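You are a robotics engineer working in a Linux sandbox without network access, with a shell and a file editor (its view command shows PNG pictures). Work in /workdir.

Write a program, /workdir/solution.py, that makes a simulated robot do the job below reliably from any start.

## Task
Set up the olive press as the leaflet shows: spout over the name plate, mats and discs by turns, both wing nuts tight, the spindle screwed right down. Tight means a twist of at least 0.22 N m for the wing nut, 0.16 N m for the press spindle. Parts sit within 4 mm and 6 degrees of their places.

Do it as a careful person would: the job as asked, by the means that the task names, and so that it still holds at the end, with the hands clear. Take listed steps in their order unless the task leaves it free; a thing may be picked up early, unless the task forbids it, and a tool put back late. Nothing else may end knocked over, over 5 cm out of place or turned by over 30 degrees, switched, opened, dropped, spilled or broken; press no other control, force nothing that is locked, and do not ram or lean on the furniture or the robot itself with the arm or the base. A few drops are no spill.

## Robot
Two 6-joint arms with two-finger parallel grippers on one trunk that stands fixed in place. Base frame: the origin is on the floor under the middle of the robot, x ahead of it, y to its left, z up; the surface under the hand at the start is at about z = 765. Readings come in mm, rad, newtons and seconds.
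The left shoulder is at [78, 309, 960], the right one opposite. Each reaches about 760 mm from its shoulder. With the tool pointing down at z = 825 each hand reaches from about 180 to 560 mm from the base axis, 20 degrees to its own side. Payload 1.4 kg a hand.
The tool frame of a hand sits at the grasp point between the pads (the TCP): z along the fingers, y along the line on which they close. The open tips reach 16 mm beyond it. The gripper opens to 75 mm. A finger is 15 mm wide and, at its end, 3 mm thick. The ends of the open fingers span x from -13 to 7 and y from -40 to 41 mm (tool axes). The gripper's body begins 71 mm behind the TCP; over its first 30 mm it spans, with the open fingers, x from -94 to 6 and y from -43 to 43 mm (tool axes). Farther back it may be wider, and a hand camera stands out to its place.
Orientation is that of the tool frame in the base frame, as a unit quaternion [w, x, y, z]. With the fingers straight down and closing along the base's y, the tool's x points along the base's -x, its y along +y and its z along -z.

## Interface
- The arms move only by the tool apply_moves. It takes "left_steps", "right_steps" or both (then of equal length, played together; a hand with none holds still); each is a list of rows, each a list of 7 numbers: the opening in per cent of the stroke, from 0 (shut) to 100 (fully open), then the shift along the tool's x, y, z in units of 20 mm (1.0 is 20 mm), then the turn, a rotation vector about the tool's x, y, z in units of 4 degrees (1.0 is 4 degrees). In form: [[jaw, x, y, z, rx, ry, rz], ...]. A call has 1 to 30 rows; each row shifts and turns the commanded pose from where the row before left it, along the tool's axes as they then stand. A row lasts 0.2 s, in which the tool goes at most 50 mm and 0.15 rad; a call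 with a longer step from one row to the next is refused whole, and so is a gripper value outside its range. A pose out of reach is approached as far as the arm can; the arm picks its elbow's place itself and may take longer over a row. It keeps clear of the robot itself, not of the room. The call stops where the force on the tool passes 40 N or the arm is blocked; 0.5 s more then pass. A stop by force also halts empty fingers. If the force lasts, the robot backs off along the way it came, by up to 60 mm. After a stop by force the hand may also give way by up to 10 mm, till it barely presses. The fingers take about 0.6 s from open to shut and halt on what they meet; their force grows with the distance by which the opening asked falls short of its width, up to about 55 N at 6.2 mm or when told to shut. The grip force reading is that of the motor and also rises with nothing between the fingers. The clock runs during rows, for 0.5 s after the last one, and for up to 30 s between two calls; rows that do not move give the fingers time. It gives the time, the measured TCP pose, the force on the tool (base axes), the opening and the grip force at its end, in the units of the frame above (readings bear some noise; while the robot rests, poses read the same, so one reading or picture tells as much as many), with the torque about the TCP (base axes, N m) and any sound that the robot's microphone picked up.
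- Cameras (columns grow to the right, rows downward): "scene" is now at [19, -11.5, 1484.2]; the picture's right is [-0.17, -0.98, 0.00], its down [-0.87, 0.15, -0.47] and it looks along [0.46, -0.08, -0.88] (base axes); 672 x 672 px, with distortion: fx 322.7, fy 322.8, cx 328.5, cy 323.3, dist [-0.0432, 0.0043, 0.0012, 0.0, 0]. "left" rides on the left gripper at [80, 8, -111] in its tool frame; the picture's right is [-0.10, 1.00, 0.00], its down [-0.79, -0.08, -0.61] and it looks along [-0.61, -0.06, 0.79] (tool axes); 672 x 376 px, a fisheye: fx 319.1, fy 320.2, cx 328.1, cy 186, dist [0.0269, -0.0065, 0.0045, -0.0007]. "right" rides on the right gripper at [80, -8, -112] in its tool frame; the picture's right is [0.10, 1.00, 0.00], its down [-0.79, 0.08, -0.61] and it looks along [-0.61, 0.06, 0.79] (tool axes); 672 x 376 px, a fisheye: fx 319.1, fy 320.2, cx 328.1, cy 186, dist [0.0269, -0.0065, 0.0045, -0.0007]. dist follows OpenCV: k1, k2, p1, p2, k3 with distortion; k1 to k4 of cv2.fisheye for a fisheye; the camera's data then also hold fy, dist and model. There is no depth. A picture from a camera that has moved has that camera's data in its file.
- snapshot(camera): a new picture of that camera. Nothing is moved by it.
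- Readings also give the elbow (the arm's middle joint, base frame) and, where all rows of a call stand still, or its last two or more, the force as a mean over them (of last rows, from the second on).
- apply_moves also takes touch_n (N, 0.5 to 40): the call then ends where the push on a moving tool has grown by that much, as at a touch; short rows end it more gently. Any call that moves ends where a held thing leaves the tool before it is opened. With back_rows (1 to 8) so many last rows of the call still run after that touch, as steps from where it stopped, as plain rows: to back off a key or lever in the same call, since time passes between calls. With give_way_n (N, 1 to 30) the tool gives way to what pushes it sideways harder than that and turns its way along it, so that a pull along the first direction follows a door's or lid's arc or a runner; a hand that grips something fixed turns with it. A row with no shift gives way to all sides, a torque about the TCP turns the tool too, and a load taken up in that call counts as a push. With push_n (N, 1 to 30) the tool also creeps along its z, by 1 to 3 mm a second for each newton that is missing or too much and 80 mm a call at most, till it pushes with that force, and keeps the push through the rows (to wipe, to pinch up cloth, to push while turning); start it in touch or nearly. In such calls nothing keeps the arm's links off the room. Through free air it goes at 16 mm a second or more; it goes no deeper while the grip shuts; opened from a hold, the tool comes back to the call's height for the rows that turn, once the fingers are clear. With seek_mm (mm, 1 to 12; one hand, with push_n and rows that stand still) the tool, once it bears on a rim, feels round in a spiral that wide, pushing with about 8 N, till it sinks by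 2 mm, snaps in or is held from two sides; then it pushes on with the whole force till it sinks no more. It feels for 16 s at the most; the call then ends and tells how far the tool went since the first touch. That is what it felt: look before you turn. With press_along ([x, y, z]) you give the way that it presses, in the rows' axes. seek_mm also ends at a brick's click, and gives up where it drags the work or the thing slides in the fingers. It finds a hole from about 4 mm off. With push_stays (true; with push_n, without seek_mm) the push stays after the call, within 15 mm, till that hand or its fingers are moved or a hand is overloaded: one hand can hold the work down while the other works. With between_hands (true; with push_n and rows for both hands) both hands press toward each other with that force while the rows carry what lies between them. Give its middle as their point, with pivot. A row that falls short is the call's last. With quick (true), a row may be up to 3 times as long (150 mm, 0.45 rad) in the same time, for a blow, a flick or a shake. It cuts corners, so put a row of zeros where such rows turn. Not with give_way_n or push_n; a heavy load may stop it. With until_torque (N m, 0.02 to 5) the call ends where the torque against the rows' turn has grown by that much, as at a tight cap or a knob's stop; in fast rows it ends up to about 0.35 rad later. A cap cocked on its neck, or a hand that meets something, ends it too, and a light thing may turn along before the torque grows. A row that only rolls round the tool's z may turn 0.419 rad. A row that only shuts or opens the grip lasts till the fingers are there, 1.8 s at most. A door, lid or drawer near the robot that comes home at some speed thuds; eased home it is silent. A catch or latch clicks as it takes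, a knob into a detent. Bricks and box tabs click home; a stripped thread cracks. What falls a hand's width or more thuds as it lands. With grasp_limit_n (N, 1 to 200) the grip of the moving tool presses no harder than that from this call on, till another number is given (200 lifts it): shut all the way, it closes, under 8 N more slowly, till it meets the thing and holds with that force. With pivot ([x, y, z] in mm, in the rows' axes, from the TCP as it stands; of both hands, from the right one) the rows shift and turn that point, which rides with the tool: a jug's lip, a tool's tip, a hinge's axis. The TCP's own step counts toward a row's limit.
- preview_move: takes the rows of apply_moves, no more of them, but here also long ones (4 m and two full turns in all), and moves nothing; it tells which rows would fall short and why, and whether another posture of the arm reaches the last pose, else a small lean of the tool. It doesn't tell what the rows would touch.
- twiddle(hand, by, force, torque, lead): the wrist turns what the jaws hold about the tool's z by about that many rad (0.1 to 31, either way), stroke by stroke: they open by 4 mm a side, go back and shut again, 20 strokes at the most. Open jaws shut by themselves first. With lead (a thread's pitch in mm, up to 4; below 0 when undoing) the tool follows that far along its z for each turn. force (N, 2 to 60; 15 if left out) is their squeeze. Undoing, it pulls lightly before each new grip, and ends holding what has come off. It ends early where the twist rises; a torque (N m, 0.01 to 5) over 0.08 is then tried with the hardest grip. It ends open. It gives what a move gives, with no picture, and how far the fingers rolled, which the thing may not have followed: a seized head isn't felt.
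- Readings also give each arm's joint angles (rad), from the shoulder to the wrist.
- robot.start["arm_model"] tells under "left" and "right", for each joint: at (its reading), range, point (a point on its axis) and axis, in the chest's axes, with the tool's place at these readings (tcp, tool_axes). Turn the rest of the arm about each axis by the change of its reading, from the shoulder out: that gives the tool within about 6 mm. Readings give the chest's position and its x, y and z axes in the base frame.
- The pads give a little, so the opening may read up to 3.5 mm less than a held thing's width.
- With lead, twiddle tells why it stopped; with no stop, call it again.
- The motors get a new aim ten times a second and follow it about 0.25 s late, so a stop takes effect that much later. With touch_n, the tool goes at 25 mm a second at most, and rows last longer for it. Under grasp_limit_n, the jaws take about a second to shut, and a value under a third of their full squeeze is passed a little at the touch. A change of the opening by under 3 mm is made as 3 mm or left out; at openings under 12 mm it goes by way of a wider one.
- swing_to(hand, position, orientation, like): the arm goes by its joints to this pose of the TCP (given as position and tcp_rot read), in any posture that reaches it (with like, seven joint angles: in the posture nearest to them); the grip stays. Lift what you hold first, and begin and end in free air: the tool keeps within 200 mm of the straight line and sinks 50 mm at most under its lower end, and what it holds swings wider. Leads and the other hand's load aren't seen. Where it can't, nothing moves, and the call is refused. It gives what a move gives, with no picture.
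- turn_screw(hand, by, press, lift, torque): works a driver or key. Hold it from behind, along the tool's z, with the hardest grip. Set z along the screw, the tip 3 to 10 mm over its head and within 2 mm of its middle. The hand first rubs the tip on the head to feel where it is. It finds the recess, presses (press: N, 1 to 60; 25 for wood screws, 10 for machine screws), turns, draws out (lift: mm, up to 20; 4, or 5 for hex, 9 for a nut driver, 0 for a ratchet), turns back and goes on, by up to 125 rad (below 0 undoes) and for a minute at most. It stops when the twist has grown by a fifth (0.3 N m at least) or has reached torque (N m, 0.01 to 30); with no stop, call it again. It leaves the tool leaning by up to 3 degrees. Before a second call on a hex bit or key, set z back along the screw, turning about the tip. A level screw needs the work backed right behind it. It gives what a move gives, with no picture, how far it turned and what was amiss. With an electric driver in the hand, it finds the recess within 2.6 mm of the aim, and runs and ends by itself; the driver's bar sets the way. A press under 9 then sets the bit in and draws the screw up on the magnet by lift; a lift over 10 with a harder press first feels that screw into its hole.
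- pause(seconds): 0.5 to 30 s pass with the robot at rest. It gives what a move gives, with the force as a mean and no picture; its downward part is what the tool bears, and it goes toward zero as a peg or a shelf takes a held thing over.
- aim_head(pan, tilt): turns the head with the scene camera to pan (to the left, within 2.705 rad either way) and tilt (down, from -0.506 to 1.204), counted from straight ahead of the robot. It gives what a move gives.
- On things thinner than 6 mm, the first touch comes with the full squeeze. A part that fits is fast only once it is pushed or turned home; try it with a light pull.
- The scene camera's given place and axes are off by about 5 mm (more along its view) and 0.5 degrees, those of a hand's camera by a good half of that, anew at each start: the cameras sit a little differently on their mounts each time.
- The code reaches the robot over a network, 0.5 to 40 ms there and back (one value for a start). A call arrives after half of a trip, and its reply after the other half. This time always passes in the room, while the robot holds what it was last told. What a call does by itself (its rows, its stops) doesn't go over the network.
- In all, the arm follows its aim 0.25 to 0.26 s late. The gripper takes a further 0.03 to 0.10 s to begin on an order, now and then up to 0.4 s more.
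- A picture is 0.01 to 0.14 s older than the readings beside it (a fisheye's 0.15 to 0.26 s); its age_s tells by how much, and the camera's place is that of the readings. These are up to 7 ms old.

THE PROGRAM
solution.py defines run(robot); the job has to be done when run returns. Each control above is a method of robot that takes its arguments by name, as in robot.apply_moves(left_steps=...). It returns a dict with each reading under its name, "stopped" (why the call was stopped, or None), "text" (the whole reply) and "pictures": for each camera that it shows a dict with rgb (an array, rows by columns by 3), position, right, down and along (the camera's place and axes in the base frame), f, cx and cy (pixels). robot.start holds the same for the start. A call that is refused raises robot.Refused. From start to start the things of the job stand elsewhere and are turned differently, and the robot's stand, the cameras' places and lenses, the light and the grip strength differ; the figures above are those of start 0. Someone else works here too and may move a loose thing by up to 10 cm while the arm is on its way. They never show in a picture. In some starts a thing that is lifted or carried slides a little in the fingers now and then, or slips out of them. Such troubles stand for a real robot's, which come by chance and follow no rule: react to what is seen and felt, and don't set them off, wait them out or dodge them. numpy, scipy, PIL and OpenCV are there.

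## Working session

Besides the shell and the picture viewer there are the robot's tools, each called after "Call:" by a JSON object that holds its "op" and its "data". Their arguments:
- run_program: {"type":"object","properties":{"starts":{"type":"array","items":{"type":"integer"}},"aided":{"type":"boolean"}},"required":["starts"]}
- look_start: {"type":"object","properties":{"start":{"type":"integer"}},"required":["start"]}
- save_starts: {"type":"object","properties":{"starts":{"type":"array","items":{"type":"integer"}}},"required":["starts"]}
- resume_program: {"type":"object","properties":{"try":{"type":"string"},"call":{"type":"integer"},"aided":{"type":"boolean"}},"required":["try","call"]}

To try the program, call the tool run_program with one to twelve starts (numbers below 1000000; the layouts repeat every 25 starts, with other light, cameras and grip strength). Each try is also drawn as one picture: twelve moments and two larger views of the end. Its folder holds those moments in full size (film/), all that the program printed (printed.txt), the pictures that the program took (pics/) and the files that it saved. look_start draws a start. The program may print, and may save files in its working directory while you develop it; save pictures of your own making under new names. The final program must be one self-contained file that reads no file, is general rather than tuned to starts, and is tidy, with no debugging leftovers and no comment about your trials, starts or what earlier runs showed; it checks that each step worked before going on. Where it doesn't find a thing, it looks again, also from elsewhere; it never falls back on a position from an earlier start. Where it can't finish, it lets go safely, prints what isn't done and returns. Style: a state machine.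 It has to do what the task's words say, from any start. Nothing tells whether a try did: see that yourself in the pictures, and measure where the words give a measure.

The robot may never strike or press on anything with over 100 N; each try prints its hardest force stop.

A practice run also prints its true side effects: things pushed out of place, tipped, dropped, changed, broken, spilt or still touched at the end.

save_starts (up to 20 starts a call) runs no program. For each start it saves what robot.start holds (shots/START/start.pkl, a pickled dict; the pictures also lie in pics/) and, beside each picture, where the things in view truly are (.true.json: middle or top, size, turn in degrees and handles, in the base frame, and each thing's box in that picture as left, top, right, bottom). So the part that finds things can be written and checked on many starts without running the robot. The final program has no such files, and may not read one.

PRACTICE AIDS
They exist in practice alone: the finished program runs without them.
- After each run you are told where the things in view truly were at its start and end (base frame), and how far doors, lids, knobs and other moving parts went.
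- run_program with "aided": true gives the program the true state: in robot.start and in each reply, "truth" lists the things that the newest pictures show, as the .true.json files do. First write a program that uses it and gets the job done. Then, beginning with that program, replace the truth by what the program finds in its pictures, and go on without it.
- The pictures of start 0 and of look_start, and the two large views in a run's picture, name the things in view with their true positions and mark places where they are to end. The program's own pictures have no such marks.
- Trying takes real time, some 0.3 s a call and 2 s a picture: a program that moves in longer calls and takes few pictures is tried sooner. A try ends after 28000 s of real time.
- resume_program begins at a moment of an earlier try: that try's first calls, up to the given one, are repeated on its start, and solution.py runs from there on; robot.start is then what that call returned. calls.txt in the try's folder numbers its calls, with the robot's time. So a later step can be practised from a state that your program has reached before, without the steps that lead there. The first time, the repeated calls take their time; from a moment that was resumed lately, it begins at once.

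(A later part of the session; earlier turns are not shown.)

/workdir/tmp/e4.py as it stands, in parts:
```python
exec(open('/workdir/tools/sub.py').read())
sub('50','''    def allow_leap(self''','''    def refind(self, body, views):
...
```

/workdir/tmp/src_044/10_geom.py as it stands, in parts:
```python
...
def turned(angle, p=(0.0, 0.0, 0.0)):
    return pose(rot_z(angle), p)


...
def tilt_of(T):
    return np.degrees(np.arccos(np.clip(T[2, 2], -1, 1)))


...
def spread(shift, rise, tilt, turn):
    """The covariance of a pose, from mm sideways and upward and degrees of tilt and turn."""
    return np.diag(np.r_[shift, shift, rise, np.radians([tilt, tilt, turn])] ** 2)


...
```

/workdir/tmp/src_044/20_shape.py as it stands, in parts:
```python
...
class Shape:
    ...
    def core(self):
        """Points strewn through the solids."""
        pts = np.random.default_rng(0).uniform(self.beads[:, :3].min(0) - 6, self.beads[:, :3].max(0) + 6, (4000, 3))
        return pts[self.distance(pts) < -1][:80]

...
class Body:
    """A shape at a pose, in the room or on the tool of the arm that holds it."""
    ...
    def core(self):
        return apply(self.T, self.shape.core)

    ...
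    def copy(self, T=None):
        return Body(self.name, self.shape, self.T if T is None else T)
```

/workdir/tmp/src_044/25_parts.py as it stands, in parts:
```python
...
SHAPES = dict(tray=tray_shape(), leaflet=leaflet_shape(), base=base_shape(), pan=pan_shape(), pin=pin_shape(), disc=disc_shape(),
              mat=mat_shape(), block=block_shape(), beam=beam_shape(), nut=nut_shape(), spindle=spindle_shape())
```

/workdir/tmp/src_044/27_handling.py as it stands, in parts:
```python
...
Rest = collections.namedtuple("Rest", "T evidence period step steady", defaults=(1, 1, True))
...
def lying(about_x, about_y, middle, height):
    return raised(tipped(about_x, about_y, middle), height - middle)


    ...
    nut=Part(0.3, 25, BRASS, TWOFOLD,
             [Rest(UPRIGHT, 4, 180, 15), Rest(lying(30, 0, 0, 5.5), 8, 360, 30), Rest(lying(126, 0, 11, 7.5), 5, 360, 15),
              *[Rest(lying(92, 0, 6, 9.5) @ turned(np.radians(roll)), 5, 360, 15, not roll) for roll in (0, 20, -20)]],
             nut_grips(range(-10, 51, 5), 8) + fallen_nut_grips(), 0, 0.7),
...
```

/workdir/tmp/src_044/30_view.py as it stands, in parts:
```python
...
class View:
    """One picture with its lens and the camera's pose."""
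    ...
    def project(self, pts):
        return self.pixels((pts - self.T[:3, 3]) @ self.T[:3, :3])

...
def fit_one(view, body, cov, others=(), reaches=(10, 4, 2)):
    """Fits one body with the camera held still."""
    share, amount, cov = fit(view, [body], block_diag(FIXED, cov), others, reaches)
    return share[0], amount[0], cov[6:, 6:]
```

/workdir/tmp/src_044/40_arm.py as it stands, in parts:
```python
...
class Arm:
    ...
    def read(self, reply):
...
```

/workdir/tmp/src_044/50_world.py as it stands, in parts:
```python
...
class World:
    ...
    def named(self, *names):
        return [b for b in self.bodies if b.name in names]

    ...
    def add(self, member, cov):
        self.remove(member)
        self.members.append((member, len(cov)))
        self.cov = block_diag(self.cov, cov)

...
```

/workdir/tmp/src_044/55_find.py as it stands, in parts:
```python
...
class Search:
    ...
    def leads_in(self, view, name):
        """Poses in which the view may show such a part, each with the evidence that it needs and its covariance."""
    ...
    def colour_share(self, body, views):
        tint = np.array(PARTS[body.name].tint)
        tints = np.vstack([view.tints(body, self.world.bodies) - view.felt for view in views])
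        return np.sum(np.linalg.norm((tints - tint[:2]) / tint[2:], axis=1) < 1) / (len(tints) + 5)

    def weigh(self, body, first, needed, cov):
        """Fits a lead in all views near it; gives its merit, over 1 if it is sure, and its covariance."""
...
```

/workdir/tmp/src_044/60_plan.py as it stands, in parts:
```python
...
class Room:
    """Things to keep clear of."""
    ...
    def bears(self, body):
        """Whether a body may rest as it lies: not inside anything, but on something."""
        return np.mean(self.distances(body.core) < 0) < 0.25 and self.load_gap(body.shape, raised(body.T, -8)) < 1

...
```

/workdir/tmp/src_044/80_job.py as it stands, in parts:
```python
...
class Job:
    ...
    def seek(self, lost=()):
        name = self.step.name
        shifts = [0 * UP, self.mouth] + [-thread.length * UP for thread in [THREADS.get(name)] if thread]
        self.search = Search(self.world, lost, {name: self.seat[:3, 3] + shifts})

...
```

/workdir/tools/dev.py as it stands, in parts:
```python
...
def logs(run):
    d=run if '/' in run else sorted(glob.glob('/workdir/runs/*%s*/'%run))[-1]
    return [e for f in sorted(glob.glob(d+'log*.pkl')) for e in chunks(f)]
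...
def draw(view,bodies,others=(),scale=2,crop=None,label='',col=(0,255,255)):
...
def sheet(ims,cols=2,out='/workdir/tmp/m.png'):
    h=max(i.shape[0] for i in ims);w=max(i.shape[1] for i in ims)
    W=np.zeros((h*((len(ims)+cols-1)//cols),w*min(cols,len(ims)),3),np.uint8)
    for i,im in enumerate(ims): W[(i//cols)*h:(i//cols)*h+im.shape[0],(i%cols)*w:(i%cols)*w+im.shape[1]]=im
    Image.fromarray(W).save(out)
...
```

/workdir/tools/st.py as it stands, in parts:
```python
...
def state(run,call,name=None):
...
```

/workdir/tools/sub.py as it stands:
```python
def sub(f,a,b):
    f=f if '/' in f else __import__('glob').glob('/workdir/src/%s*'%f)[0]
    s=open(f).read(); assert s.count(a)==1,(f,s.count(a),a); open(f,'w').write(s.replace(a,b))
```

```bash
cd /workdir; cat > tmp/r20.py <<'E'
exec(open('/workdir/tools/st.py').read())
def V(d):
    v=View(dict(d['pic'],rgb=cv2.imdecode(d['pic']['rgb'],1))); v.T=d['T']; v.free=np.unpackbits(d['free']).reshape(v.free.shape); return v
run='044_start198'; job=state(run,307,'recover'); L=logs(run); W=job.world
print([ (b.name,b.p) for b in W.named('nut')])
job.seek(job.lost); S=job.search; v=V(L[60]); S.add(v)
R=[]
for T,needed,cov in S.leads_in(v,'nut'):
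    b=Body('nut',SHAPES['nut'],T); m,_=S.weigh(b,v,needed,cov); R.append((m,needed,b,T))
ims=[]
for m,needed,b,T in sorted(R,key=lambda r:-r[0])[:12]:
    print('%.2f'%m,needed,b.core.mean(0),'t%.0f from t%.0f'%(tilt_of(b.T),tilt_of(T)),np.round(fit_one(v,b.copy(),spread(.7,.7,1,1),W.bodies,(2,))[:2],2),'%.2f'%S.colour_share(b,[v]),Room(W.bodies).bears(b))
    if len(ims)<6: ims.append(draw(v,[b],scale=4,crop=(v.project(b.core.mean(0)),40),label='%.2f t%.0f'%(m,tilt_of(b.T))))
ims.append(cv2.resize(draw(v,[],scale=1),None,fx=.47,fy=.47))
sheet(ims,4)
E
python tmp/r20.py
```

```text
[('nut', array([ 452.37, -379.46,  787.02])), ('nut', array([507.88,  13.28, 916.25]))]
1.73 4 [ 473.67 -324.61  778.32] t2 from t0 [ 0.73 22.78] 0.85 True
1.60 4 [ 474.83 -324.73  776.91] t3 from t0 [ 0.71 21.98] 0.84 True
1.13 5 [ 471.38 -326.05  783.64] t111 from t126 [ 0.57 30.1 ] 0.84 True
1.10 5 [ 471.74 -324.24  782.99] t125 from t126 [ 0.56 30.22] 0.91 True
0.91 5 [ 454.34 -380.07  784.17] t134 from t126 [ 0.58 22.92] 0.64 False
0.85 5 [ 454.56 -378.12  784.79] t130 from t126 [ 0.54 25.33] 0.81 False
0.84 5 [ 470.64 -324.37  782.45] t92 from t92 [ 0.52 27.56] 0.87 True
0.77 5 [ 471.69 -325.93  781.19] t98 from t92 [ 0.5  27.49] 0.81 True
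0.77 5 [ 470.89 -324.16  782.27] t90 from t92 [ 0.5  28.14] 0.81 True
0.75 5 [ 471.07 -324.33  782.85] t88 from t92 [ 0.49 27.85] 0.87 True
0.74 4 [ 458.51 -380.86  779.51] t7 from t0 [ 0.49 22.85] 0.48 False
0.71 5 [ 468.41 -325.11  786.35] t87 from t92 [ 0.47 29.69] 0.76 True
```

View /workdir/tmp/m.png

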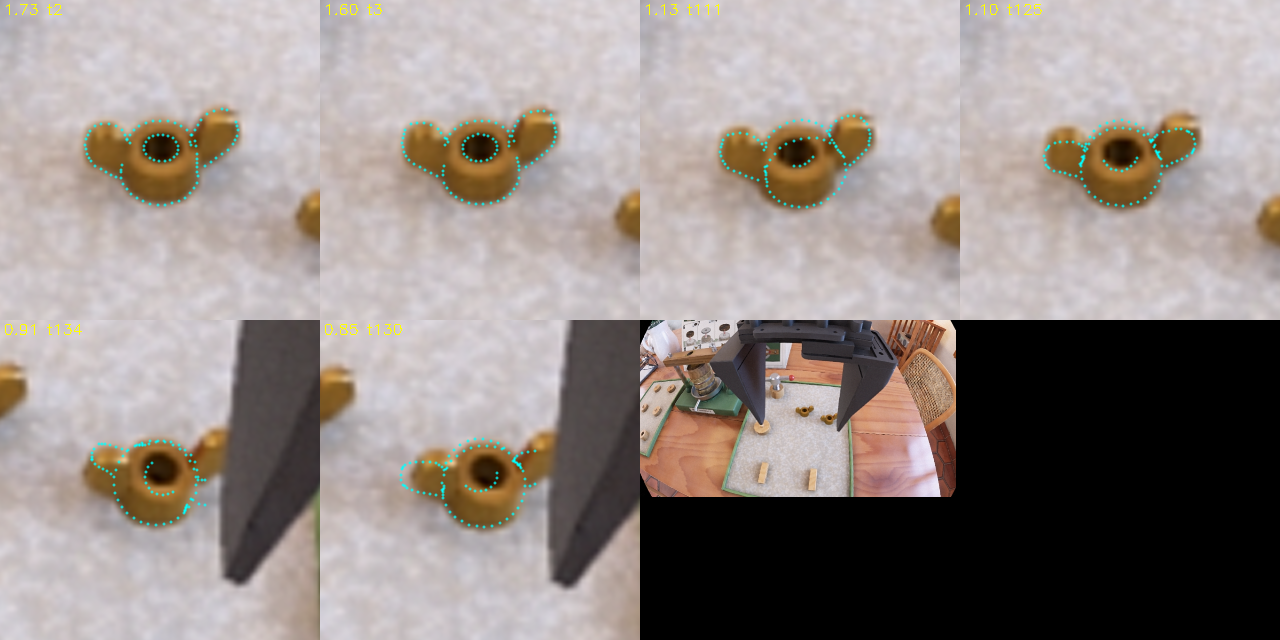

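```bash
cd /workdir; grep -h -A1 "PICK nut" runs/04[1-4]*/log.txt runs/03[5-9]*/log.txt runs/040*/log.txt | grep "^  \[" | awk '{for(i=1;i<=NF;i++) if($i ~ /^t[0-9]/){t=substr($i,2); break}; split($3,a,"/"); print (t>15?"fallen":"upright"), a[1], t}' | sort | awk '{c[$1]=c[$1]" "$2($1=="fallen"?"@"int($3):"")} END{for(k in c) print k, c[k]}'
python - <<'E'
exec(open('/workdir/tools/sub.py').read())
sub('27','Rest(lying(126, 0, 11, 7.5), 5, 360, 15)','Rest(lying(126, 0, 11, 7.5), 7, 360, 15)')
sub('27','turned(np.radians(roll)), 5, 360, 15, not roll)','turned(np.radians(roll)), 6, 360, 15, not roll)')
E
(timeout 550 python tmp/srch.py '043_start*' nut > tmp/o1.txt 2>&1 & timeout 550 python tmp/srch.py '042_start*' nut > tmp/o2.txt 2>&1; wait); cut -c1-230 tmp/o1.txt tmp/o2.txt
```

```text
fallen  0.05@5 0.29@3 0.30@7 0.35@25 0.36@25 0.37@83 0.43@90 0.46@95 0.50@90 0.53@2 0.55@8 0.59@4 0.60@2 0.62@2 0.62@3 0.64@2 0.65@3 0.66@2 0.66@4 0.67@2 0.67@91 0.69@2 0.69@2 0.69@2 0.69@4 0.70@2 0.72@2 0.72@2 0.73@2 0.76@2
upright  0.03 0.06 0.11 0.28 0.43 0.44 0.46 0.48 0.57 0.58 0.61 0.61 0.62 0.62 0.63 0.63 0.63 0.64 0.64 0.64 0.65 0.65 0.66 0.66 0.66 0.66 0.67 0.67 0.67 0.67 0.67 0.67 0.68 0.68 0.68 0.68 0.69 0.69 0.70 0.70 0.70 0.70 0.70 0.70 0.70 0.70 0.70 0.70 0.71 0.71 0.71 0.71 0.71 0.72 0.72 0.72 0.72 0.72 0.72 0.72 0.73 0.73 0.73 0.73 0.73 0.73 0.73 0.73 0.74 0.74 0.74 0.74 0.74 0.74 0.74 0.74 0.74 0.75 0.75 0.75 0.75 0.75 0.76 0.76 0.76 0.76 0.76 0.76 0.77 0.78
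   old 1 found nut [ 426.  -318.5  770.7] y34 t0.8 TRUE {(425.0, -318.0, 784.0, 0), (415.0, -397.0, 784.0, 0)}
043_start109 343 view 1 nut [ 426.04 -318.32  781.73] y34 t1 9s plan 0s 19 [('r w19 p34 h56', 'r w19 p34 h61', 0, 0.0)]
   old 1 found nut [ 442.2 -308.   770.2] y36 t4.8 TRUE {(441.0, -308.0, 784.0, 0), (510.0, 13.0, 936.0, 0)}
043_start109 391 view 1 nut [ 442.9  -307.44  781.14] y36 t5 8s plan 0s 18 [('r w19 p15 h7', 'r w19 p19 h46', 0, 0.0)]
   old 1 found nut [ 445.3 -374.1  770.1] y56 t1.0 TRUE {(448.0, -371.0, 784.0, 0), (512.0, 15.0, 936.0, 0)}
043_start110 366 view 1 nut [ 445.39 -373.92  781.12] y56 t1 4s plan 0s 18 [('r w19 p24 h78', 'r w19 p24 h41', 0, 0.0)]
   old 1 found nut [ 407.3 -309.2  771.4] y-1 t5.3 TRUE {(381.0, -446.0, 776.0, 0), (413.0, -304.0, 784.0, 0)}
043_start111 403 view 1 nut [ 408.3  -309.25  782.33] y-1 t5 8s plan 0s 19 [('r w19 p30 h25', 'r w19 p34 h62', 0, 0.0)]
   old 4 found nut [ 405.7 -394.4  779.5] y145 t107.6 TRUE {(511.0, 15.0, 936.0, 0), (416.0, -382.0, 781.0, 126)}
043_start111 452 view 2 nut [ 410.07 -386.93  781.16] y157 t130 4s plan 1s 89 [('r w41 p0 h-24', 'r w41 p38 h29', 92, 0), ('l w41 p12 h-149', 'l w41 p50 h-50', 30, 0), ('r w19 p30 h78', 'r w19 p24 h47', 0, 0.0)]
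   old 2 found nut [ 507.2 -140.5  924.7] y105 t5.4 TRUE {(511.0, 15.0, 936.0, 0), (511.0, -135.0, 937.0, 0)}
043_start111 541 view 1 nut [ 523.98 -146.37  930.02] y98 t7 6s plan 1s 36 [('l w19 p51 h-65', 'l w19 p50 h-57', 0, 0), ('r w19 p25 h77', 'r w19 p24 h47', 0, 0.0)]
   old 1 found nut [ 464.4 -349.4  774.6] y163 t5.6 TRUE {(511.0, 15.0, 936.0, 0), (466.0, -350.0, 784.0, 0)}
043_start115 548 view 1 nut [ 464.82 -350.38  785.55] y163 t6 7s plan 0s 13 [('r w19 p20 h-33', 'r w19 p24 h47', 0, 0.0)]
   old 1 found nut [ 469.  -341.   772.6] y11 t4.9 TRUE {(511.0, 15.0, 936.0, 0), (467.0, -345.0, 784.0, 0)}
043_start117 520 view 1 nut [ 469.95 -341.12  783.56] y11 t5 6s plan 0s 13 [('r w19 p20 h-12', 'r w19 p24 h47', 0, 0.0)]
   old 3 found nut [ 394.9 -277.9  781.9] y-37 t82.1 TRUE {(390.0, -282.0, 781.0, 126), (383.0, -405.0, 784.0, 0)}
043_start118 421 view 1 nut [ 387.42 -284.45  782.7 ] y-33 t124 7s plan 3s 86 [('r w41 p14 h43', 'r w41 p17 h-110', 92, 0), ('r w41 p51 h70', 'r w41 p40 h89', 0, 0), ('r w19 p35 h22', 'r w19 p34 h62', 0, 0.0)]
   old 8 found nut [ 375.3 -141.   777.2] y-15 t111.2 TRUE {(511.0, 15.0, 936.0, 0), (374.0, -148.0, 773.0, 126)}
043_start118 580 view 8 nut [ 372.59 -151.01  773.  ] y-8 t124 6s plan 2s 88 [('r w41 p13 h69', 'r w41 p17 h-110', 92, 0), ('r w41 p51 h70', 'r w41 p40 h89', 0, 0), ('r w19 p19 h22', 'r w19 p19 h42', 0, 0.0)]
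   old 1 found nut [ 454.9 -300.1  771.4] y158 t2.4 TRUE {(511.0, 15.0, 936.0, 0), (454.0, -299.0, 784.0, 0)}
043_start122 349 view 1 nut [ 455.4  -300.16  782.37] y158 t2 5s plan 0s 14 [('r w19 p17 h1', 'r w19 p19 h42', 0, 0.0)]grep: runs/040*/log.txt: No such file or directory
```

```bash
cd /workdir; cat src/10_geom.py src/35_hand.py src/40_arm.py
```

```text
import collections
import contextlib
import copy
import functools
import itertools

import cv2
import numpy as np
from scipy.linalg import block_diag
from scipy.ndimage import maximum_filter1d
from scipy.spatial import ConvexHull, Delaunay
from scipy.spatial.transform import Rotation

UP = np.array([0.0, 0.0, 1.0])
DOWN_POSE = np.diag([-1.0, 1.0, -1.0])
PAD = (1.0, 0.0, 7.0)


class Setback(Exception):
    """A step did not work; the state machine looks again and goes on from what it sees."""


class Interrupted(Setback):
    """A move ended early."""


def unit(v):
    v = np.asarray(v, float)
    return v / (np.linalg.norm(v, axis=-1, keepdims=True) + 1e-12)


def rot(vec):
    return cv2.Rodrigues(np.array(vec, float))[0]


def rotvec(R):
    return Rotation.from_matrix(R).as_rotvec()


def rot_z(a):
    return rot([0.0, 0.0, a])


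def pose(R=None, p=(0.0, 0.0, 0.0)):
    T = np.eye(4)
    if R is not None:
        T[:3, :3] = R
    T[:3, 3] = p
    return T


def inv(T):
    return pose(T[:3, :3].T, -T[:3, :3].T @ T[:3, 3])


def apply(T, pts):
    return np.asarray(pts, float) @ T[:3, :3].T + T[:3, 3]


def moved(T, shift):
    return pose(p=shift) @ T


def raised(T, dz):
    return moved(T, dz * UP)


def turned(angle, p=(0.0, 0.0, 0.0)):
    return pose(rot_z(angle), p)


def yaw_of(T):
    return np.arctan2(T[1, 0] - T[0, 1], T[0, 0] + T[1, 1])


def tilt_of(T):
    return np.degrees(np.arccos(np.clip(T[2, 2], -1, 1)))


def headings(first, last, step, rest=np.eye(4)):
    return np.array([turned(np.radians(a)) @ rest for a in np.arange(first, last, step)])


def grasp(centre, heading, pitch, lean=0.0, pad=PAD):
    """The tool's pose with this point of its pads at the centre and its fingers pitched toward the heading."""
    R = rot_z(np.radians(heading)) @ rot([np.radians(lean), 0, 0]) @ rot([0, -np.radians(pitch), 0]) @ DOWN_POSE
    return pose(R, np.array(centre, float) - R @ pad)


def nudged(T, x):
    """The pose shifted by x[:3] and turned about its own origin by x[3:], in the room's axes."""
    return pose(rot(x[3:]) @ T[:3, :3], T[:3, 3] + x[:3])


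def difference(A, B):
    """The x for which nudged(B, x) is A."""
    return np.r_[A[:3, 3] - B[:3, 3], rotvec(A[:3, :3] @ B[:3, :3].T)]


def spread(shift, rise, tilt, turn):
    """The covariance of a pose, from mm sideways and upward and degrees of tilt and turn."""
    return np.diag(np.r_[shift, shift, rise, np.radians([tilt, tilt, turn])] ** 2)


FIXED = spread(1e-4, 1e-4, 1e-5, 1e-5)


def wrap(a, period=2 * np.pi):
    return (a + period / 2) % period - period / 2


# ------------------------------------------------------------------ kinematics

UPPER, FORE, FORE_RISE, WRIST_LINK = 264.0, 252.24, np.arctan2(60.0, 245.0), 74.0
WRIST_IN_TOOL = np.array([-44.0, 0.0, -166.3])
LIMITS = np.array([[-2.58, 2.58], [-1.535, 2.059], [0.035, 3.054], [-1.535, 1.535], [-1.535, 1.535], [-2.059, 2.059]])


def shoulder(hand):
    return np.array([60.0, 300.0 if hand == "left" else -300.0, 960.0])


def joints_for(hand, T):
    """Joint angles (yaw, shoulder, elbow, pitch, sway, roll) and the spare reach in mm, for one pose or many."""
    wx, wy, wz = np.moveaxis(T[..., :3, :3] @ WRIST_IN_TOOL + T[..., :3, 3] - shoulder(hand), -1, 0)
    yaw = np.arctan2(wy, wx)
    c, s = np.cos(yaw)[..., None], np.sin(yaw)[..., None]
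    ahead, aside = c * T[..., 0, :3] + s * T[..., 1, :3], c * T[..., 1, :3] - s * T[..., 0, :3]
    lean = np.arctan2(ahead[..., 2], -T[..., 2, 2])
    sway, roll = np.arcsin(np.clip(aside[..., 2], -1, 1)), np.arctan2(-aside[..., 0], aside[..., 1])
    r, h = np.hypot(wx, wy) - 20.0 - WRIST_LINK * np.sin(lean), wz + WRIST_LINK * np.cos(lean)
    d, rise = np.hypot(r, h), np.arctan2(h, r)
    a = np.arccos(np.clip((UPPER ** 2 + d * d - FORE ** 2) / (2 * UPPER * d), -1, 1))
    b = np.arccos(np.clip((FORE ** 2 + d * d - UPPER ** 2) / (2 * FORE * d), -1, 1))
    lift, elbow = np.pi / 2 - rise - a, FORE_RISE + a + b
    return np.stack([yaw, lift, elbow, np.pi - lean - lift - elbow, sway, roll], -1), UPPER + FORE - d


def ease_of(q, spare):
    """How far postures are from the arm's limits, in mm of reach or degrees; below zero too near them."""
    margin = np.degrees(np.minimum(q - LIMITS[:, 0], LIMITS[:, 1] - q).min(-1)) - 3.0
    return np.minimum(np.minimum(spare - 4.0, margin), np.degrees(q[..., 1] + 0.75))


def arm_frames(hand, q):
    """The tool's pose for these joint angles, and each joint's point and axis."""
    R = rot_z(q[0])
    side = R[:, 1]
    p0 = shoulder(hand)
    p1 = p0 + 20.0 * R[:, 0]
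    p2 = p1 + R @ [UPPER * np.sin(q[1]), 0.0, UPPER * np.cos(q[1])]
    rise = FORE_RISE - q[1] - q[2] + np.pi / 2
    p3 = p2 + R @ [FORE * np.cos(rise), 0.0, FORE * np.sin(rise)]
    R = R @ rot([0.0, q[1] + q[2] + q[3] - np.pi, 0.0])
    wrist = p3 - WRIST_LINK * R[:, 2]
    sway_axis = R[:, 0]
    R = R @ rot([q[4], 0.0, 0.0])
    roll_axis = R[:, 2]
    R = R @ rot_z(q[5]) @ DOWN_POSE
    points = np.array([p0, p1, p2, p3, wrist, wrist])
    axes = np.array([UP, side, side, side, sway_axis, roll_axis])
    return pose(R, wrist - R @ WRIST_IN_TOOL), points, axes


def jacobian(hand, q, at):
    _, points, axes = arm_frames(hand, q)
    return np.vstack([np.cross(axes, at - points).T, axes.T])


# ------------------------------------------------------------------ the gripper

STROKE = 75.0
FINGER = (((7, -6), (0, 3), 13.5), ((7, -34), (0, 8.5), -16.0), ((7.5, -65), (2, 23.5), -54.0), ((7, -70), (3, 24), -72.0))


def finger_corners(opening):
    """The corners of the convex pieces of both fingers, in the tool's frame."""
    pieces = []
    for side in (1, -1):
        cuts = [[(x, side * (opening / 2 + y), z) for x in xs for y in ys] for xs, ys, z in FINGER]
        pieces += [np.array(a + b) for a, b in zip(cuts, cuts[1:])]
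    return pieces


def block_corners(xs, ys, zs):
    return np.array([(x, y, z) for x in xs for y in ys for z in zs], float)


class Hull:
    """The whole hand at one opening, as convex pieces."""

    def __init__(self, opening):
        ring = [(29 * np.cos(a) - 44, 29 * np.sin(a)) for a in np.arange(8) * np.pi / 4]
        pieces = finger_corners(opening) + [
            block_corners((6, -94), (-43, 43), (-63, -90)), block_corners((72, 106), (-22, 22), (-104, -140)),
            block_corners((-20, 80), (-12, 12), (-110, -128)), np.array([(x, y, z) for x, y in ring for z in (-86, -196)])]
        for side in (1, -1):
            pieces.append(np.array([(x, side * (opening / 2 + y), z) for x, z, ys in (
                (-47, -32, (2, 5)), (-47, -72, (2, 23)), (-94, -57, (2, 16)), (-94, -72, (2, 16))) for y in ys]))
        self.pieces, self.corners = pieces, np.unique(np.vstack(pieces), axis=0)
        planes = [np.unique(ConvexHull(p).equations.round(4), axis=0) for p in pieces]
        self.planes, self.firsts = np.vstack(planes), np.cumsum([0] + [len(p) for p in planes[:-1]])

    def distance(self, pts):
        return np.maximum.reduceat(self.planes[:, :3] @ pts.T + self.planes[:, 3:], self.firsts).min(0)


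hull_at = functools.lru_cache(None)(Hull)


def bulk(*boxes):
    """A part of the robot, with the margin that the robot keeps from itself."""
    s = Shape(20.0)
    for lo, hi in boxes:
        s.box(np.subtract(lo, 25), np.add(hi, 25))
        s.box_edges(np.subtract(lo, 25), np.add(hi, 25))
    return s


HAND_BULK = bulk(((-34, -47, -30), (8, 47, 14)), ((-94, -62, -90), (8, 62, -30)), ((-75, -32, -240), (106, 32, -90)))
FOREARM_BULK = bulk(((-45, -45, -40), (45, 45, FORE + 40)))
TRUNK = Body("trunk", bulk(((0, -370, TABLE), (122, 370, 980))), np.eye(4))


def finger_edges():
    s = Shape()
    g = STROKE / 2
    for side in (1, -1):
        s.spacing = 3.0
        s.line((6.76, side * (g + 2.8), 10), (6.27, side * (g + 8.13), -16), (0, side, 0), hint=DARK, **PAINTED)
        s.line((6.27, side * (g + 8.84), -16), (7.49, side * (g + 23.17), -54), (0, side, 0), hint=DARK, **PAINTED)
        s.line((-9.71, side * g, 10), (-46.78, side * (g + 2.08), -32), (-1, 0, 1), hint=DARK, **PAINTED)
        s.spacing = 0.6
        s.line((5.76, side * (g - 0.3), 13.32), (6.76, side * (g + 1), 13.32), UP, hint=DARK, crease=6.0, **PAINTED)
    return s


def camera_mount(picture, tool):
    """The hand camera's true pose on the tool, from a picture of the open fingers."""
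    view = View(picture)
    view.T = inv(tool) @ view.T
    cov = block_diag(spread(2.5, 2.5, 0.25, 0.25), FIXED)
    fit(view, [Body("fingers", finger_edges(), np.eye(4))], cov, reaches=(20, 12, 12, 6, 4, 3, 2, 2))
    return view.T


# ------------------------------------------------------------------ the arms

STIFFNESS = np.array([80e3, 80e3, 80e3, 10e3, 10e3, 10e3])
FRICTION = np.radians([0.1, 0.27, 0.24, 0.24, 0.15, 0.1])
SHAKE = np.radians([0.4, 0.8, -0.8, 0.8, -0.65, 0.65])
TREMOR = (1, -0.85, 0.72, -0.6, 0.5, -0.4, 0.3, -0.2, 0, 0, 0, 0)
# An arm's errors: joint offsets, sag per N m, the pose of its foot, and a rest that depends on the posture.
ERROR_MEAN = np.r_[np.zeros(6), np.radians([0, 0.04, 0.05, 0.3, 1.0, 0]), 0, 0, -1, 0, np.radians(-0.6), 0, np.zeros(6)]
ERROR_SPREAD = np.r_[np.radians([0.3, 0.5, 0.6, 3.0, 1.5, 2.0, 1e-3, 0.05, 0.12, 0.25, 1.0, 1e-3]),
                     13, 6, 2, np.radians([0.25, 0.4, 0.01]), 0.7, 0.7, 0.6, np.radians([0.15, 0.15, 0.15])]
REST = slice(18, 24)


class Arm:
    """One arm: its readings, its errors and the rows that move it."""

    def __init__(self, robot, hand):
        self.robot, self.hand, self.other = robot, hand, None
        self.errors = ERROR_MEAN.copy()
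        self.held, self.weight, self.mishaps = None, 0.0, []
        self.q, self.travel, self.known = np.zeros(6), 0.0, (None, None)
        self.read(robot.start)
        self.command, self.jaw, self.play = self.reading.copy(), STROKE, 0.0
        self.relax()
        self.mount = camera_mount(robot.start["pictures"][hand], self.reading)

    def read(self, reply):
        w, x, y, z = reply[self.hand + "_tcp_rot"]
        self.reading = pose(Rotation.from_quat([x, y, z, w]).as_matrix(), reply[self.hand + "_position"])
        self.opening = reply[self.hand + "_opening"]
        self.force, self.torque = np.array(reply[self.hand + "_wrist_force"]), np.array(reply[self.hand + "_ft_torque"])
        self.angles = a = reply[self.hand + "_joint angles"]
        side = 1 if self.hand == "right" else -1
        q = np.array([side * a[0], a[1], a[3], a[4], side * (np.pi / 2 - a[5]), -side * a[6]])
        self.travel += np.linalg.norm(q - self.q)
        self.q = q

    def shift(self, x):
        self.errors = self.errors + x

    def bend(self, q, errors):
        """By how much the joints truly stand off their readings."""
        T, points, axes = arm_frames(self.hand, q)
        load = np.zeros(6)
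        for centre, newtons, n in (((points[1] + points[2]) / 2, 11.8, 2), ((points[2] + points[3]) / 2, 9.8, 3),
                                   (points[4], 4.9, 4), (apply(T, [-35, 0, -100]), 8.8, 6)):
            lever = (centre - points[:n]) / 1000
            load[:n] += newtons * (lever[:, 0] * axes[:n, 1] - lever[:, 1] * axes[:n, 0])
        return errors[:6] + errors[6:12] * load - [self.play, 0, 0, 0, 0, 0]

    def footing(self, errors):
        foot = pose(p=shoulder(self.hand))
        return nudged(foot, errors[12:18]) @ inv(foot)

    def true_pose(self, q, errors=None):
        """Where the tool truly is when the joints read q."""
        e = self.errors if errors is None else errors
        return self.footing(e) @ arm_frames(self.hand, q + self.bend(q, e))[0] @ nudged(np.eye(4), e[REST])

    @property
    def T(self):
        key = (self.q.tobytes(), self.errors.tobytes(), self.play)
        if key != self.known[0]:
            self.known = (key, self.true_pose(self.q))
        return self.known[1]

    @property
    def grip(self):
        return self.held.local if self.held else np.eye(4)

    def joints(self, T):
        """The readings at which the tool truly is at T, and the spare reach there; rougher for many poses at once."""
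        true, spare = joints_for(self.hand, inv(self.footing(self.errors)) @ T @ inv(nudged(np.eye(4), self.errors[REST])))
        q = true - self.errors[:6]
        for _ in range(2 if T.ndim == 2 else 0):
            q = true - self.bend(q, self.errors)
        return q, spare

    def send(self, postures, **options):
        """Commands these joint angles, one row each."""
        rows, ends = [], []
        for q in postures:
            T = arm_frames(self.hand, np.clip(q, LIMITS[:, 0] + 0.01, LIMITS[:, 1] - 0.01))[0]
            at = before = ends[-1] if ends else self.command
            step = difference(T, before)
            n = int(max(np.linalg.norm(step[:3]) / 48, np.linalg.norm(step[3:]) / 0.145)) + 1
            for k in range(n):
                D = inv(at) @ nudged(before, step * (k + 1) / n)
                shift, turn = D[:3, 3].round(1), np.degrees(rotvec(D[:3, :3])).round(2)
                at = at @ pose(rot(np.radians(turn)), shift)
                ends.append(at)
                rows.append([100 * self.jaw / STROKE, *(shift / 20).tolist(), *(turn / 4).tolist()])
        for i in range(0, len(rows), 30):
            reply = self.robot.apply_moves(**{self.hand + "_steps": rows[i:i + 30]}, **options)
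            self.read(reply)
            self.other.read(reply)
            stopped = reply["stopped"] or "out of reach" in reply["text"] and "the %s arm fell short" % self.hand
            self.command = self.reading.copy() if stopped else ends[i:i + 30][-1]
            self.play = np.radians(0.1) * np.tanh((joints_for(self.hand, self.command)[0][0] - self.q[0]) / 0.002)
            if stopped:
                self.relax()
                raise Interrupted(stopped)

    def restate(self):
        """Gives the robot the commanded pose outright; rows count from it, and a stop leaves it only roughly known."""
        x, y, z, w = Rotation.from_matrix(self.command[:3, :3]).as_quat().tolist()
        with contextlib.suppress(self.robot.Refused):
            self.read(self.robot.swing_to(hand=self.hand, position=self.command[:3, 3].tolist(), orientation=[w, x, y, z],
                                          like=list(self.angles)))

    def relax(self):
        """Takes the place where the arm has got to as its goal."""
        self.goal, self.lead, self.trim = self.q.copy(), np.zeros(6), np.zeros(6)

    def follow(self, postures, shake=0.0, press=0.0, **options):
        """Takes the joints through these angles, leading each by its friction; a dying tremor frees them from it at the end."""
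        commands = []
        for q in postures:
            self.lead, self.goal = np.clip(self.lead + (q - self.goal), -FRICTION, FRICTION), q
            lifting = jacobian(self.hand, q, apply(arm_frames(self.hand, q)[0], self.grip[:3, 3]))[2]
            middle = q + self.trim + lifting * (self.weight - press) / STIFFNESS
            commands.append(middle + self.lead)
        if shake:
            self.lead = np.zeros(6)
            commands += [middle + a * SHAKE for a in TREMOR if abs(a) <= shake]
        self.send(commands, **options)

    @property
    def aim(self):
        return self.true_pose(self.goal)

    def reaches(self, T):
        return ease_of(*self.joints(T)) > -2.5

    def trace(self, poses, **how):
        if not all(map(self.reaches, poses)):
            raise Setback("a pose is out of the %s arm's reach" % self.hand)
        self.follow([self.joints(T)[0] for T in poses], **how)

    def line(self, T, step=10.0, **how):
        start = self.aim
        x = difference(T, start)
        n = int(max(np.linalg.norm(x[:3]), 100 * np.linalg.norm(x[3:])) / step) + 1
        self.trace([nudged(start, x * k / n) for k in range(1, n + 1)], **how)

    def miss(self, T):
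        """By how much the tool, or the foot of what it holds, stands off its place for the tool pose T."""
        return ((self.T - T) @ self.grip)[:3, 3]

    def settle(self, T, within=0.6, tries=4):
        """Brings the tool to T, trimming the command by what is missing."""
        for _ in range(tries):
            self.line(T, 6.0, shake=1.0)
            if np.linalg.norm(self.miss(T) * [1, 1, 0.4]) < within:
                return
            self.trim += 0.35 * (self.goal - self.q)

    def set_jaws(self, opening, **options):
        if opening != self.jaw or options:
            self.jaw = float(opening)
            self.send([joints_for(self.hand, self.command)[0]], **options)

    def bulk(self, q):
        """The hand and the forearm at these joint angles, as things that the other arm keeps clear of."""
        _, points, axes = arm_frames(self.hand, q)
        along = unit(points[3] - points[2])
        forearm = pose(np.column_stack([np.cross(axes[2], along), axes[2], along]), points[2])
        return [Body("hand", HAND_BULK, self.true_pose(q)), Body("forearm", FOREARM_BULK, self.footing(self.errors) @ forearm)]

    def view(self):
        view = View(self.robot.snapshot(camera=self.hand)["pictures"][self.hand])
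        T = self.T
        view.T = T @ self.mount
        side = 1 if self.hand == "right" else -1
        rack = block_corners((6, -20), (-side * (self.opening / 2 + 20), side * (36 - self.opening / 2)), (-64, -80))
        for corners in (*finger_corners(self.opening), rack, block_corners((5, -90), (-40, 0, 40), (-73, -120))):
            view.cover(apply(T, corners))
        return view

    def slope(self, local):
        """How the pose of something on the tool changes with each of the arm's errors."""
        T = self.T @ local
        steps = np.diag(ERROR_SPREAD * 0.01)
        return np.array([difference(self.true_pose(self.q, self.errors + d) @ local, T) / d.sum() for d in steps]).T
```

```bash
cd /workdir; cat src/50_world.py src/25_parts.py
```

```text
# ------------------------------------------------------------------ what is known of the room

def about(point, origin, cov):
    """The covariance of a pose at origin whose turns, as given in cov, are about another point."""
    L = np.eye(6)
    L[:3, 3:] = np.cross(np.eye(3), np.subtract(origin, point)).T
    return L @ cov @ L.T


def slippage(grip, size):
    """The covariance of a thing's slip between the pads."""
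    return about((1, 0, 7), grip[:3, 3], np.diag(np.r_[1, 0.3, 1, np.radians([0.7, 2, 1.2])] ** 2) * size ** 2)


class World:
    """One Kalman filter over the arms' errors and the poses of the things on the table."""

    def __init__(self, arms):
        self.arms, self.members, self.cov = list(arms), [], np.zeros((0, 0))
        for arm in arms:
            cov, H = np.diag(ERROR_SPREAD ** 2), arm.slope(np.eye(4))[:3]
            self.add(arm, cov - cov @ H.T @ np.linalg.solve(H @ cov @ H.T + 25 * np.eye(3), H @ cov))

    @property
    def bodies(self):
        return [m for m, _ in self.members if isinstance(m, Body)]

    def named(self, *names):
        return [b for b in self.bodies if b.name in names]

    def others(self, *bodies):
        return [b for b in self.bodies if b not in bodies]

    def rows(self, member):
        first = 0
        for m, size in self.members:
            if m is member:
                return np.arange(first, first + size)
            first += size
        return np.zeros(0, int)

    def add(self, member, cov):
        self.remove(member)
        self.members.append((member, len(cov)))
        self.cov = block_diag(self.cov, cov)

    def add_all(self, bodies, cov):
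        self.members += [(body, 6) for body in bodies]
        self.cov = block_diag(self.cov, cov)

    def remove(self, member):
        rows = self.rows(member)
        self.cov = np.delete(np.delete(self.cov, rows, 0), rows, 1)
        self.members = [entry for entry in self.members if entry[0] is not member]

    def loosen(self, member, cov):
        rows = self.rows(member)
        self.cov[np.ix_(rows, rows)] += cov

    def attach(self, body, arm, grip, cov):
        body.holder, body.local, arm.held = arm, grip, body
        self.add(body, cov)

    def detach(self, arm, cov):
        body, T = arm.held, arm.held.T
        body.holder, body.local, arm.held, arm.weight = None, T, None, 0.0
        self.add(body, cov)

    def forget_rest(self, arm):
        """Lets the posture's share of the arm's errors fade as the arm travels."""
        kept, arm.travel = np.exp(-0.02 - arm.travel / 1.0), 0.0
        rows = self.rows(arm)[REST]
        arm.errors[REST] *= kept
        self.cov[rows] *= kept
        self.cov[:, rows] *= kept
        self.cov[rows, rows] += (1 - kept ** 2) * ERROR_SPREAD[REST] ** 2

    def absorb(self, arm, view, bodies, widely=False):
        """Corrects the arm's errors and the poses by those of the bodies that the picture confirms."""
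        view.T = arm.T @ arm.mount
        outline = Outline(view, bodies, self.others(*bodies))
        bodies = [b for b, amount in zip(bodies, np.bincount(outline.owner, outline.weight, len(bodies))) if amount > 6]
        while bodies:
            H = np.zeros((6 + 6 * len(bodies), len(self.cov)))
            H[:6, self.rows(arm)] = arm.slope(arm.mount)
            for i, body in enumerate(bodies):
                H[6 * i + 6:6 * i + 12, self.rows(body)] = body.axes
                if body.holder:
                    H[6 * i + 6:6 * i + 12, self.rows(body.holder)] = body.holder.slope(body.local)
            before = H @ self.cov @ H.T + block_diag(spread(0.25, 0.25, 0.08, 0.08), *map(view.doubt, bodies))
            blur = max(np.sqrt(np.trace(before[3:6, 3:6])) * view.focal[0], 1.5 * np.sqrt(np.diag(before)[6:].max()))
            means, others = [m.T for m in (view, *bodies)], self.others(*bodies)
            outline, copies, reaches = Outline(view, bodies, others), [b.copy() for b in bodies], [4, 3, 2]
            if widely:
                copies[0].shift(snap(view, outline, bodies[0].p, np.linalg.inv(np.linalg.inv(before)[6:, 6:])))
            elif blur < 6:
                view.T = nudged(view.T, -snap(view, outline, view.T[:3, 3], before[:6, :6] + spread(1.5, 1.5, 0.3, 0.3)))
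            else:
                reaches = [r for r in (40, 24, 14, 8) if r < 4 * blur] + [5, 3, 2]
            share, amount, after = fit(view, copies, before, others, reaches, means)
            view.seen.update(zip(bodies, zip(share, amount)))
            if share.min() > CONFIRMED:
                change = np.concatenate([difference(m.T, T) for m, T in zip((view, *copies), means)])
                gain = np.linalg.solve(before, H @ self.cov).T
                self.cov -= gain @ (before - after) @ gain.T
                self.cov = (self.cov + self.cov.T) / 2
                for member, _ in self.members:
                    member.shift(gain[self.rows(member)] @ change)
            view.T = arm.T @ arm.mount
            bodies = [b for b, s in zip(bodies, share) if share.min() <= CONFIRMED < s]

    def look(self, arm, doubtful=(), twist=0):
        """Takes a picture and learns from it. Doubtful bodies are sought widely; the first may be twisted by so many degrees."""
        self.forget_rest(arm)
        view = arm.view()
        for corners in hull_at(round(arm.other.opening)).pieces:
            view.cover(apply(arm.other.T, corners))
        pitch = self.rows(arm)[3]
        if self.cov[pitch, pitch] > np.radians(1.0) ** 2:
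            self.absorb(arm, view, self.named("tray", "base"))
        self.absorb(arm, view, self.others(*doubtful))
        if twist and retwist([view], doubtful[0], twist, self.others(doubtful[0])):
            turn = np.r_[0, 0, 0, np.radians(3) * doubtful[0].local[:3, 2]]
            self.loosen(doubtful[0], np.outer(turn, turn))
        for body in doubtful:
            self.allow_leap(view, body)
            self.absorb(arm, view, [body], widely=True)
        return view

    def refind(self, body, views):
        """Seeks a held part all over the plane of the pads, in both arms' pictures at once."""
        others, shifts = self.others(body), range(-15, 16, 5)
        slips = [pose(rot([0, a, 0]), (x, 0, z)) for a in np.radians(range(-24, 25, 6)) for x in shifts for z in shifts]
        best = likeliest(views.values(), [body.copy(body.holder.T @ slip @ body.local) for slip in slips], others)
        if evidence_for(views.values(), best, others) > 1.3 * max(evidence_for(views.values(), body, others), 5) + 3:
            body.T = best.T
            self.add(body, slippage(body.local, 2.0))
            for arm, view in views.items():
                self.absorb(arm, view, [body])

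    def allow_leap(self, view, body):
        """Gives up a body's known pose if the picture speaks clearly for one well off it, as after a slip or a push."""
        leap = slippage(body.local, 3.5) if body.holder else spread(1, 1.5, 5, 4) if body.name == "pin" else spread(3.5, 2, 3.5, 7)
        others, wide = self.others(body), body.axes @ leap @ body.axes.T
        share, amount, _ = fit_one(view, body.copy(), wide / 25, others, (4, 3, 2))
        if amount > 15:
            far = body.copy(nudged(body.T, snap(view, Outline(view, [body], others), body.p, wide)))
            far_share, far_amount, _ = fit_one(view, far, wide, others, (4, 3, 2))
            gain = (far_share - CONFIRMED) * far_amount - (share - CONFIRMED) * amount
            if gain > 4.5 and far_share > max(share + 0.08, CONFIRMED + 0.05):
                self.loosen(body, leap)


# ------------------------------------------------------------------ the press and its parts
# Sizes are in mm. Each origin lies in the middle of the part's foot, with z up as it is fitted.

TABLE = 765.0
FELT, PEDESTAL = 8.0, 20.0
BASE_TOP, POST_Y, POST_SHOULDER, POST_TOP = 32.5, 75.0, 132.0, 162.0
PAN_PLATFORM, PIN_LENGTH = 14.0, 72.0
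HANDLE_Z = 51.0
PAINTED, UNSEEN = dict(span=0.0, rim=0.0), dict(rim=0.0, crease=0.0)


def tray_shape(pedestals=(), rails=(), **sockets):
    s = Shape(6.0)
    for out, reach, length in (((1, 0, 0), 120, 144), ((-1, 0, 0), 120, 144), ((0, 1, 0), 150, 114), ((0, -1, 0), 150, 114)):
        out = np.array(out, float)
        run = np.cross(UP, out) * length
        for r, z, normal, weight in ((reach - 0.4, 11.6, UP + out, 1.0), (reach - 5.2, 11.6, UP - out, 1.0),
                                     (reach - 0.4, 1.4, out - UP, 0.4), (reach - 5.3, 8.3, -out - UP, 0.4)):
            s.line(out * r + run + UP * z, out * r - run + UP * z, normal, hint=GREEN, crease=0.0, fillet=0.5, rim=weight)
        ends = [out * (reach - 5.5) - run * 1.03, out * (reach - 0.2) + run * 1.03 + 11.8 * UP]
        s.box(np.min(ends, 0), np.max(ends, 0))
    s.box((-119, -149, 0), (119, 149, FELT))
    s.spacing = 4.0
    for at in pedestals:
        s.circle(18, PEDESTAL, (1, 1), at, **UNSEEN)
        s.tube(17.8, 0, PEDESTAL - 0.2, at)
        s.tube(4.5, 0, PEDESTAL + 4, at)
    for name, (at, r, top, bore) in sockets.items():
        s.sockets[name] = (*at, FELT)
        s.circle(r, top, (1, 1), at)
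        s.circle(r, FELT, (1, -1), at, hint=YELLOW)
        s.circle(bore, top, (-1, 0), at, hint=LIGHT, **PAINTED)
        s.rod((*at, FELT + 1), (*at, top - 1), r)
        s.tube(r - 0.1, 0, top - 0.1, at, bore + 0.1)
    for x, y in rails:
        s.box_edges((x - 6, y - 20, FELT), (x + 6, y + 20, 16), **UNSEEN)
        s.box((x - 5.8, y - 19.8, 0), (x + 5.8, y + 19.8, 15.8))
    return s


def leaflet_shape():
    s = Shape(8.0)
    top = np.array([151.0, 0.0, 265.0])
    side = np.array([0.0, 210.0, 0.0])
    for a, b, out in ((-side, side, -top), (top - side, top + side, top), (side, top + side, side), (-side, top - side, -side)):
        s.line(a, b, out, hint=GREEN, **PAINTED)
    s.solids.append((pose(rot([0, np.arctan2(top[0], top[2]), 0]), top / 2 + [2, 0, 0]), np.array([1.5, 209, np.linalg.norm(top) / 2]), None))
    return s


def base_shape():
    s = Shape(4.0)
    s.box_edges((-60, -105.1, 2.8), (60, 105.1, 32.7), fillet=6.4, hint=GREEN, crease=0.0)
    s.box((-58, -103, 5), (58, 103, 30.5))
    s.box((-53, -98, 5), (53, 98, 32.6))
    s.box((-60.2, -50, 8), (0, 50, 27))
    s.circle(39.3, 38, (-1, 1))
    s.circle(45, 38, (1, 1), rim=0.3, crease=0.3)
    s.tube(44.5, 30, 37.8, bore=39.6)
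    plate = [(-60.2, -43.1, 9), (-60.2, 43.1, 9), (-60.2, 43.1, 26), (-60.2, -43.1, 26)]
    for i, out in enumerate(((0, 0, -1), (0, 1, 0), (0, 0, 1), (0, -1, 0))):
        s.line(plate[i], plate[(i + 1) % 4], out, hint=LIGHT, **PAINTED)
    s.spacing = 2.5
    for y in (-POST_Y, POST_Y):
        s.rod((0, y, 50), (0, y, 130), 7.05)
        s.rod((0, y, 134), (0, y, 160), 4.1, rim=0.6)
        s.circle(7.0, 131.5, (1, 1), (0, y))
        s.circle(3.85, POST_TOP, (1, 1), (0, y))
        s.tube(10, 30, 41, (0, y))
        s.tube(7, 30, 131.5, (0, y))
        s.tube(4.1, 131, POST_TOP, (0, y))
    return s


def spout_shape():
    s = Shape()
    s.rod((-49, 0, 11.5), (-74, 0, 8.8), 3.1, rim=2.0)
    return s


def pan_shape():
    s = spout_shape()
    s.circle(47.15, 20.4, (1, 1))
    s.circle(43.55, 20.4, (-1, 1))
    s.circle(30.1, 13.75, (1, 1))
    s.circle(7.0, 13.75, (-1, 1))
    s.rod((0, 0, 6), (0, 0, 20), 47.1)
    s.tube(47, 4, 20.3, bore=43.7)
    s.tube(30, 0, 13.6, bore=7.2)
    s.tube(44, 0, 5)
    s.box((-76, -2, 8.5), (-47, 2, 12))
    return s


def pin_shape():
    s = Shape(2.0)
    s.rod((0, 0, 3), (0, 0, PIN_LENGTH - 3), 5.85)
    s.circle(4.15, PIN_LENGTH + 0.2, (1, 1), rim=2.5)
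    s.circle(4.15, -0.2, (1, -1), rim=2.5)
    s.tube(5.8, 3, PIN_LENGTH - 3)
    s.tube(4.1, 0, PIN_LENGTH)
    return s


def disc_shape():
    s = Shape()
    s.circle(28.85, 3.9, (1, 1), fillet=1.2, crease=0.5)
    s.circle(28.85, 1.1, (1, -1), fillet=1.2, crease=0.5)
    s.circle(6.45, 5.05, (-1, 1))
    s.tube(29.5, 0.3, 4.6, bore=6.7)
    return s


def mat_shape():
    s = Shape(faintness=1.7)
    s.circle(28.75, 10.7, (1, 1), fillet=1.15, crease=0.0)
    s.circle(28.75, 1.5, (1, -1), fillet=1.15, crease=0.0)
    s.circle(6.55, 11.9, (-1, 0), hint=LIGHT, **PAINTED)
    s.circle(21.4, 11.8, (-1, 0), hint=RED, **PAINTED)
    s.circle(23.9, 11.8, (1, 0), hint=RED, **PAINTED)
    s.tube(29.2, 0.5, 11.5, bore=6.8)
    return s


def block_shape():
    s = Shape()
    s.circle(27.3, 0.3, (1, -1))
    s.circle(27.8, 22.1, (0.92, 0.38), span=22.5)
    s.circle(24.6, 25.1, (0.38, 0.92), span=22.5, crease=0.3)
    s.rod((0, 0, 1), (0, 0, 21), 27.8)
    s.circle(14.05, 26.1, (1, 0), hint=YELLOW, **PAINTED)
    s.circle(6.5, 0, (-1, 0), hint=LIGHT, crease=3.0, **PAINTED)
    s.tube(27.3, 0.6, 21.9, bore=6.6)
    s.tube(24.3, 20, 24.9)
    s.tube(13.8, 20, 25.9)
    return s


def beam_shape():
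    s = Shape(4.0)
    s.box_edges((-16, -97, 0), (16, 97, 20), fillet=0.45)
    s.edges[s.edges[:, 4] != 0, 14:16] = 0.4
    s.box((-15.7, -96.7, 0.3), (15.7, 96.7, 19.7))
    for y, r in ((-POST_Y, 5.0), (POST_Y, 5.0), (0.0, 7.9)):
        for z in (0, 20):
            s.circle(r, z, (-1, 0), (0, y), hint=LIGHT, crease=2.0, **PAINTED)
    s.circle(13.4, 20, (1, 0), **PAINTED)
    return s


def nut_shape():
    s = Shape(2.0, 1.15)
    s.circle(10.45, 0, (1, -1), hint=GOLDEN)
    s.circle(9.3, 11, (1, 1), hint=GOLDEN, crease=0.0)
    s.circle(4.55, 11, (-1, 0), hint=GOLDEN, **PAINTED)
    s.rod((0, 0, 0), (0, 0, 11), 10.45, 9.3, hint=GOLDEN)
    s.tube(9.1, 0, 10.9, bore=4.7)
    s.tube(9.7, 0.2, 4, bore=5.0)
    wing = [(11.0, 2.8), (18.1, 10.2), (19.4, 15.3), (18.0, 20.4), (15.0, 21.2), (11.5, 19.2), (8.6, 11.5)]
    for side in (1, -1):
        for (x0, z0), (x1, z1) in zip(wing, wing[1:]):
            out = unit([side * (z1 - z0), 0, x0 - x1])
            for y in (1, -1):
                s.line((side * x0, 1.3 * y, z0), (side * x1, 1.3 * y, z1), out + [0, y, 0], fillet=0.8, crease=0.0, hint=GOLDEN)
            s.line((side * x1, -1.3, z1), (side * x1, 1.3, z1), (side * (x1 - 15), 0, z1 - 15), fillet=0.8, span=27.0, crease=0.0, hint=GOLDEN)
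        s.solids.append((pose(rot([np.pi / 2, 0, 0]), (side * 15.3, 0, 16.6)), np.array([4.7, 4.7, 1.9]), 0.0))
        s.box((side * 12 - 3, -1.9, 8), (side * 12 + 3, 1.9, 13))
    return s


def spindle_shape():
    s = Shape(2.0)
    for side in (1, -1):
        s.rod((side * 13, 0, HANDLE_Z), (side * 32, 0, HANDLE_Z), 5.5)
        s.ball((side * 38.6, 0, HANDLE_Z), 7.1, RED)
        s.solids.append((pose(rot([0, np.pi / 2, 0]), (side * 38.6, 0, HANDLE_Z)), np.array([6.4, 6.4, 3.0]), 0.0))
    s.solids.append((pose(rot([0, np.pi / 2, 0]), (0, 0, HANDLE_Z)), np.array([5.3, 5.3, 43.0]), 0.0))
    s.rod((0, 0, 42), (0, 0, 58), 12.2)
    s.circle(12.2, 58, (0.92, 0.38), span=22.5)
    s.circle(9.2, 61, (0.38, 0.92), span=22.5)
    s.circle(12.2, 41.2, (1, -1))
    s.rod((0, 0, 5), (0, 0, 40), 7.6, rim=0.5)
    s.circle(5.0, -0.2, (1, -1))
    s.tube(11.8, 41.5, 57.8)
    s.tube(8.8, 57, 60.7)
    s.tube(7.0, 4, 44)
    s.tube(4.8, 0.2, 5)
    return s


TRAYS = (tray_shape([(65, -5), (65, 95), (-35, 5), (-35, 100)], pin=((70, -95), 14.8, 25.6, 7.15)),
         tray_shape([(-70, -5)], [(-45, -100), (45, -100)], spindle=((-60, 100), 16.4, 29.8, 9.0)))
MARKS = dict(pan=spout_shape())
SHAPES = dict(tray=tray_shape(), leaflet=leaflet_shape(), base=base_shape(), pan=pan_shape(), pin=pin_shape(), disc=disc_shape(),
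              mat=mat_shape(), block=block_shape(), beam=beam_shape(), nut=nut_shape(), spindle=spindle_shape())
```

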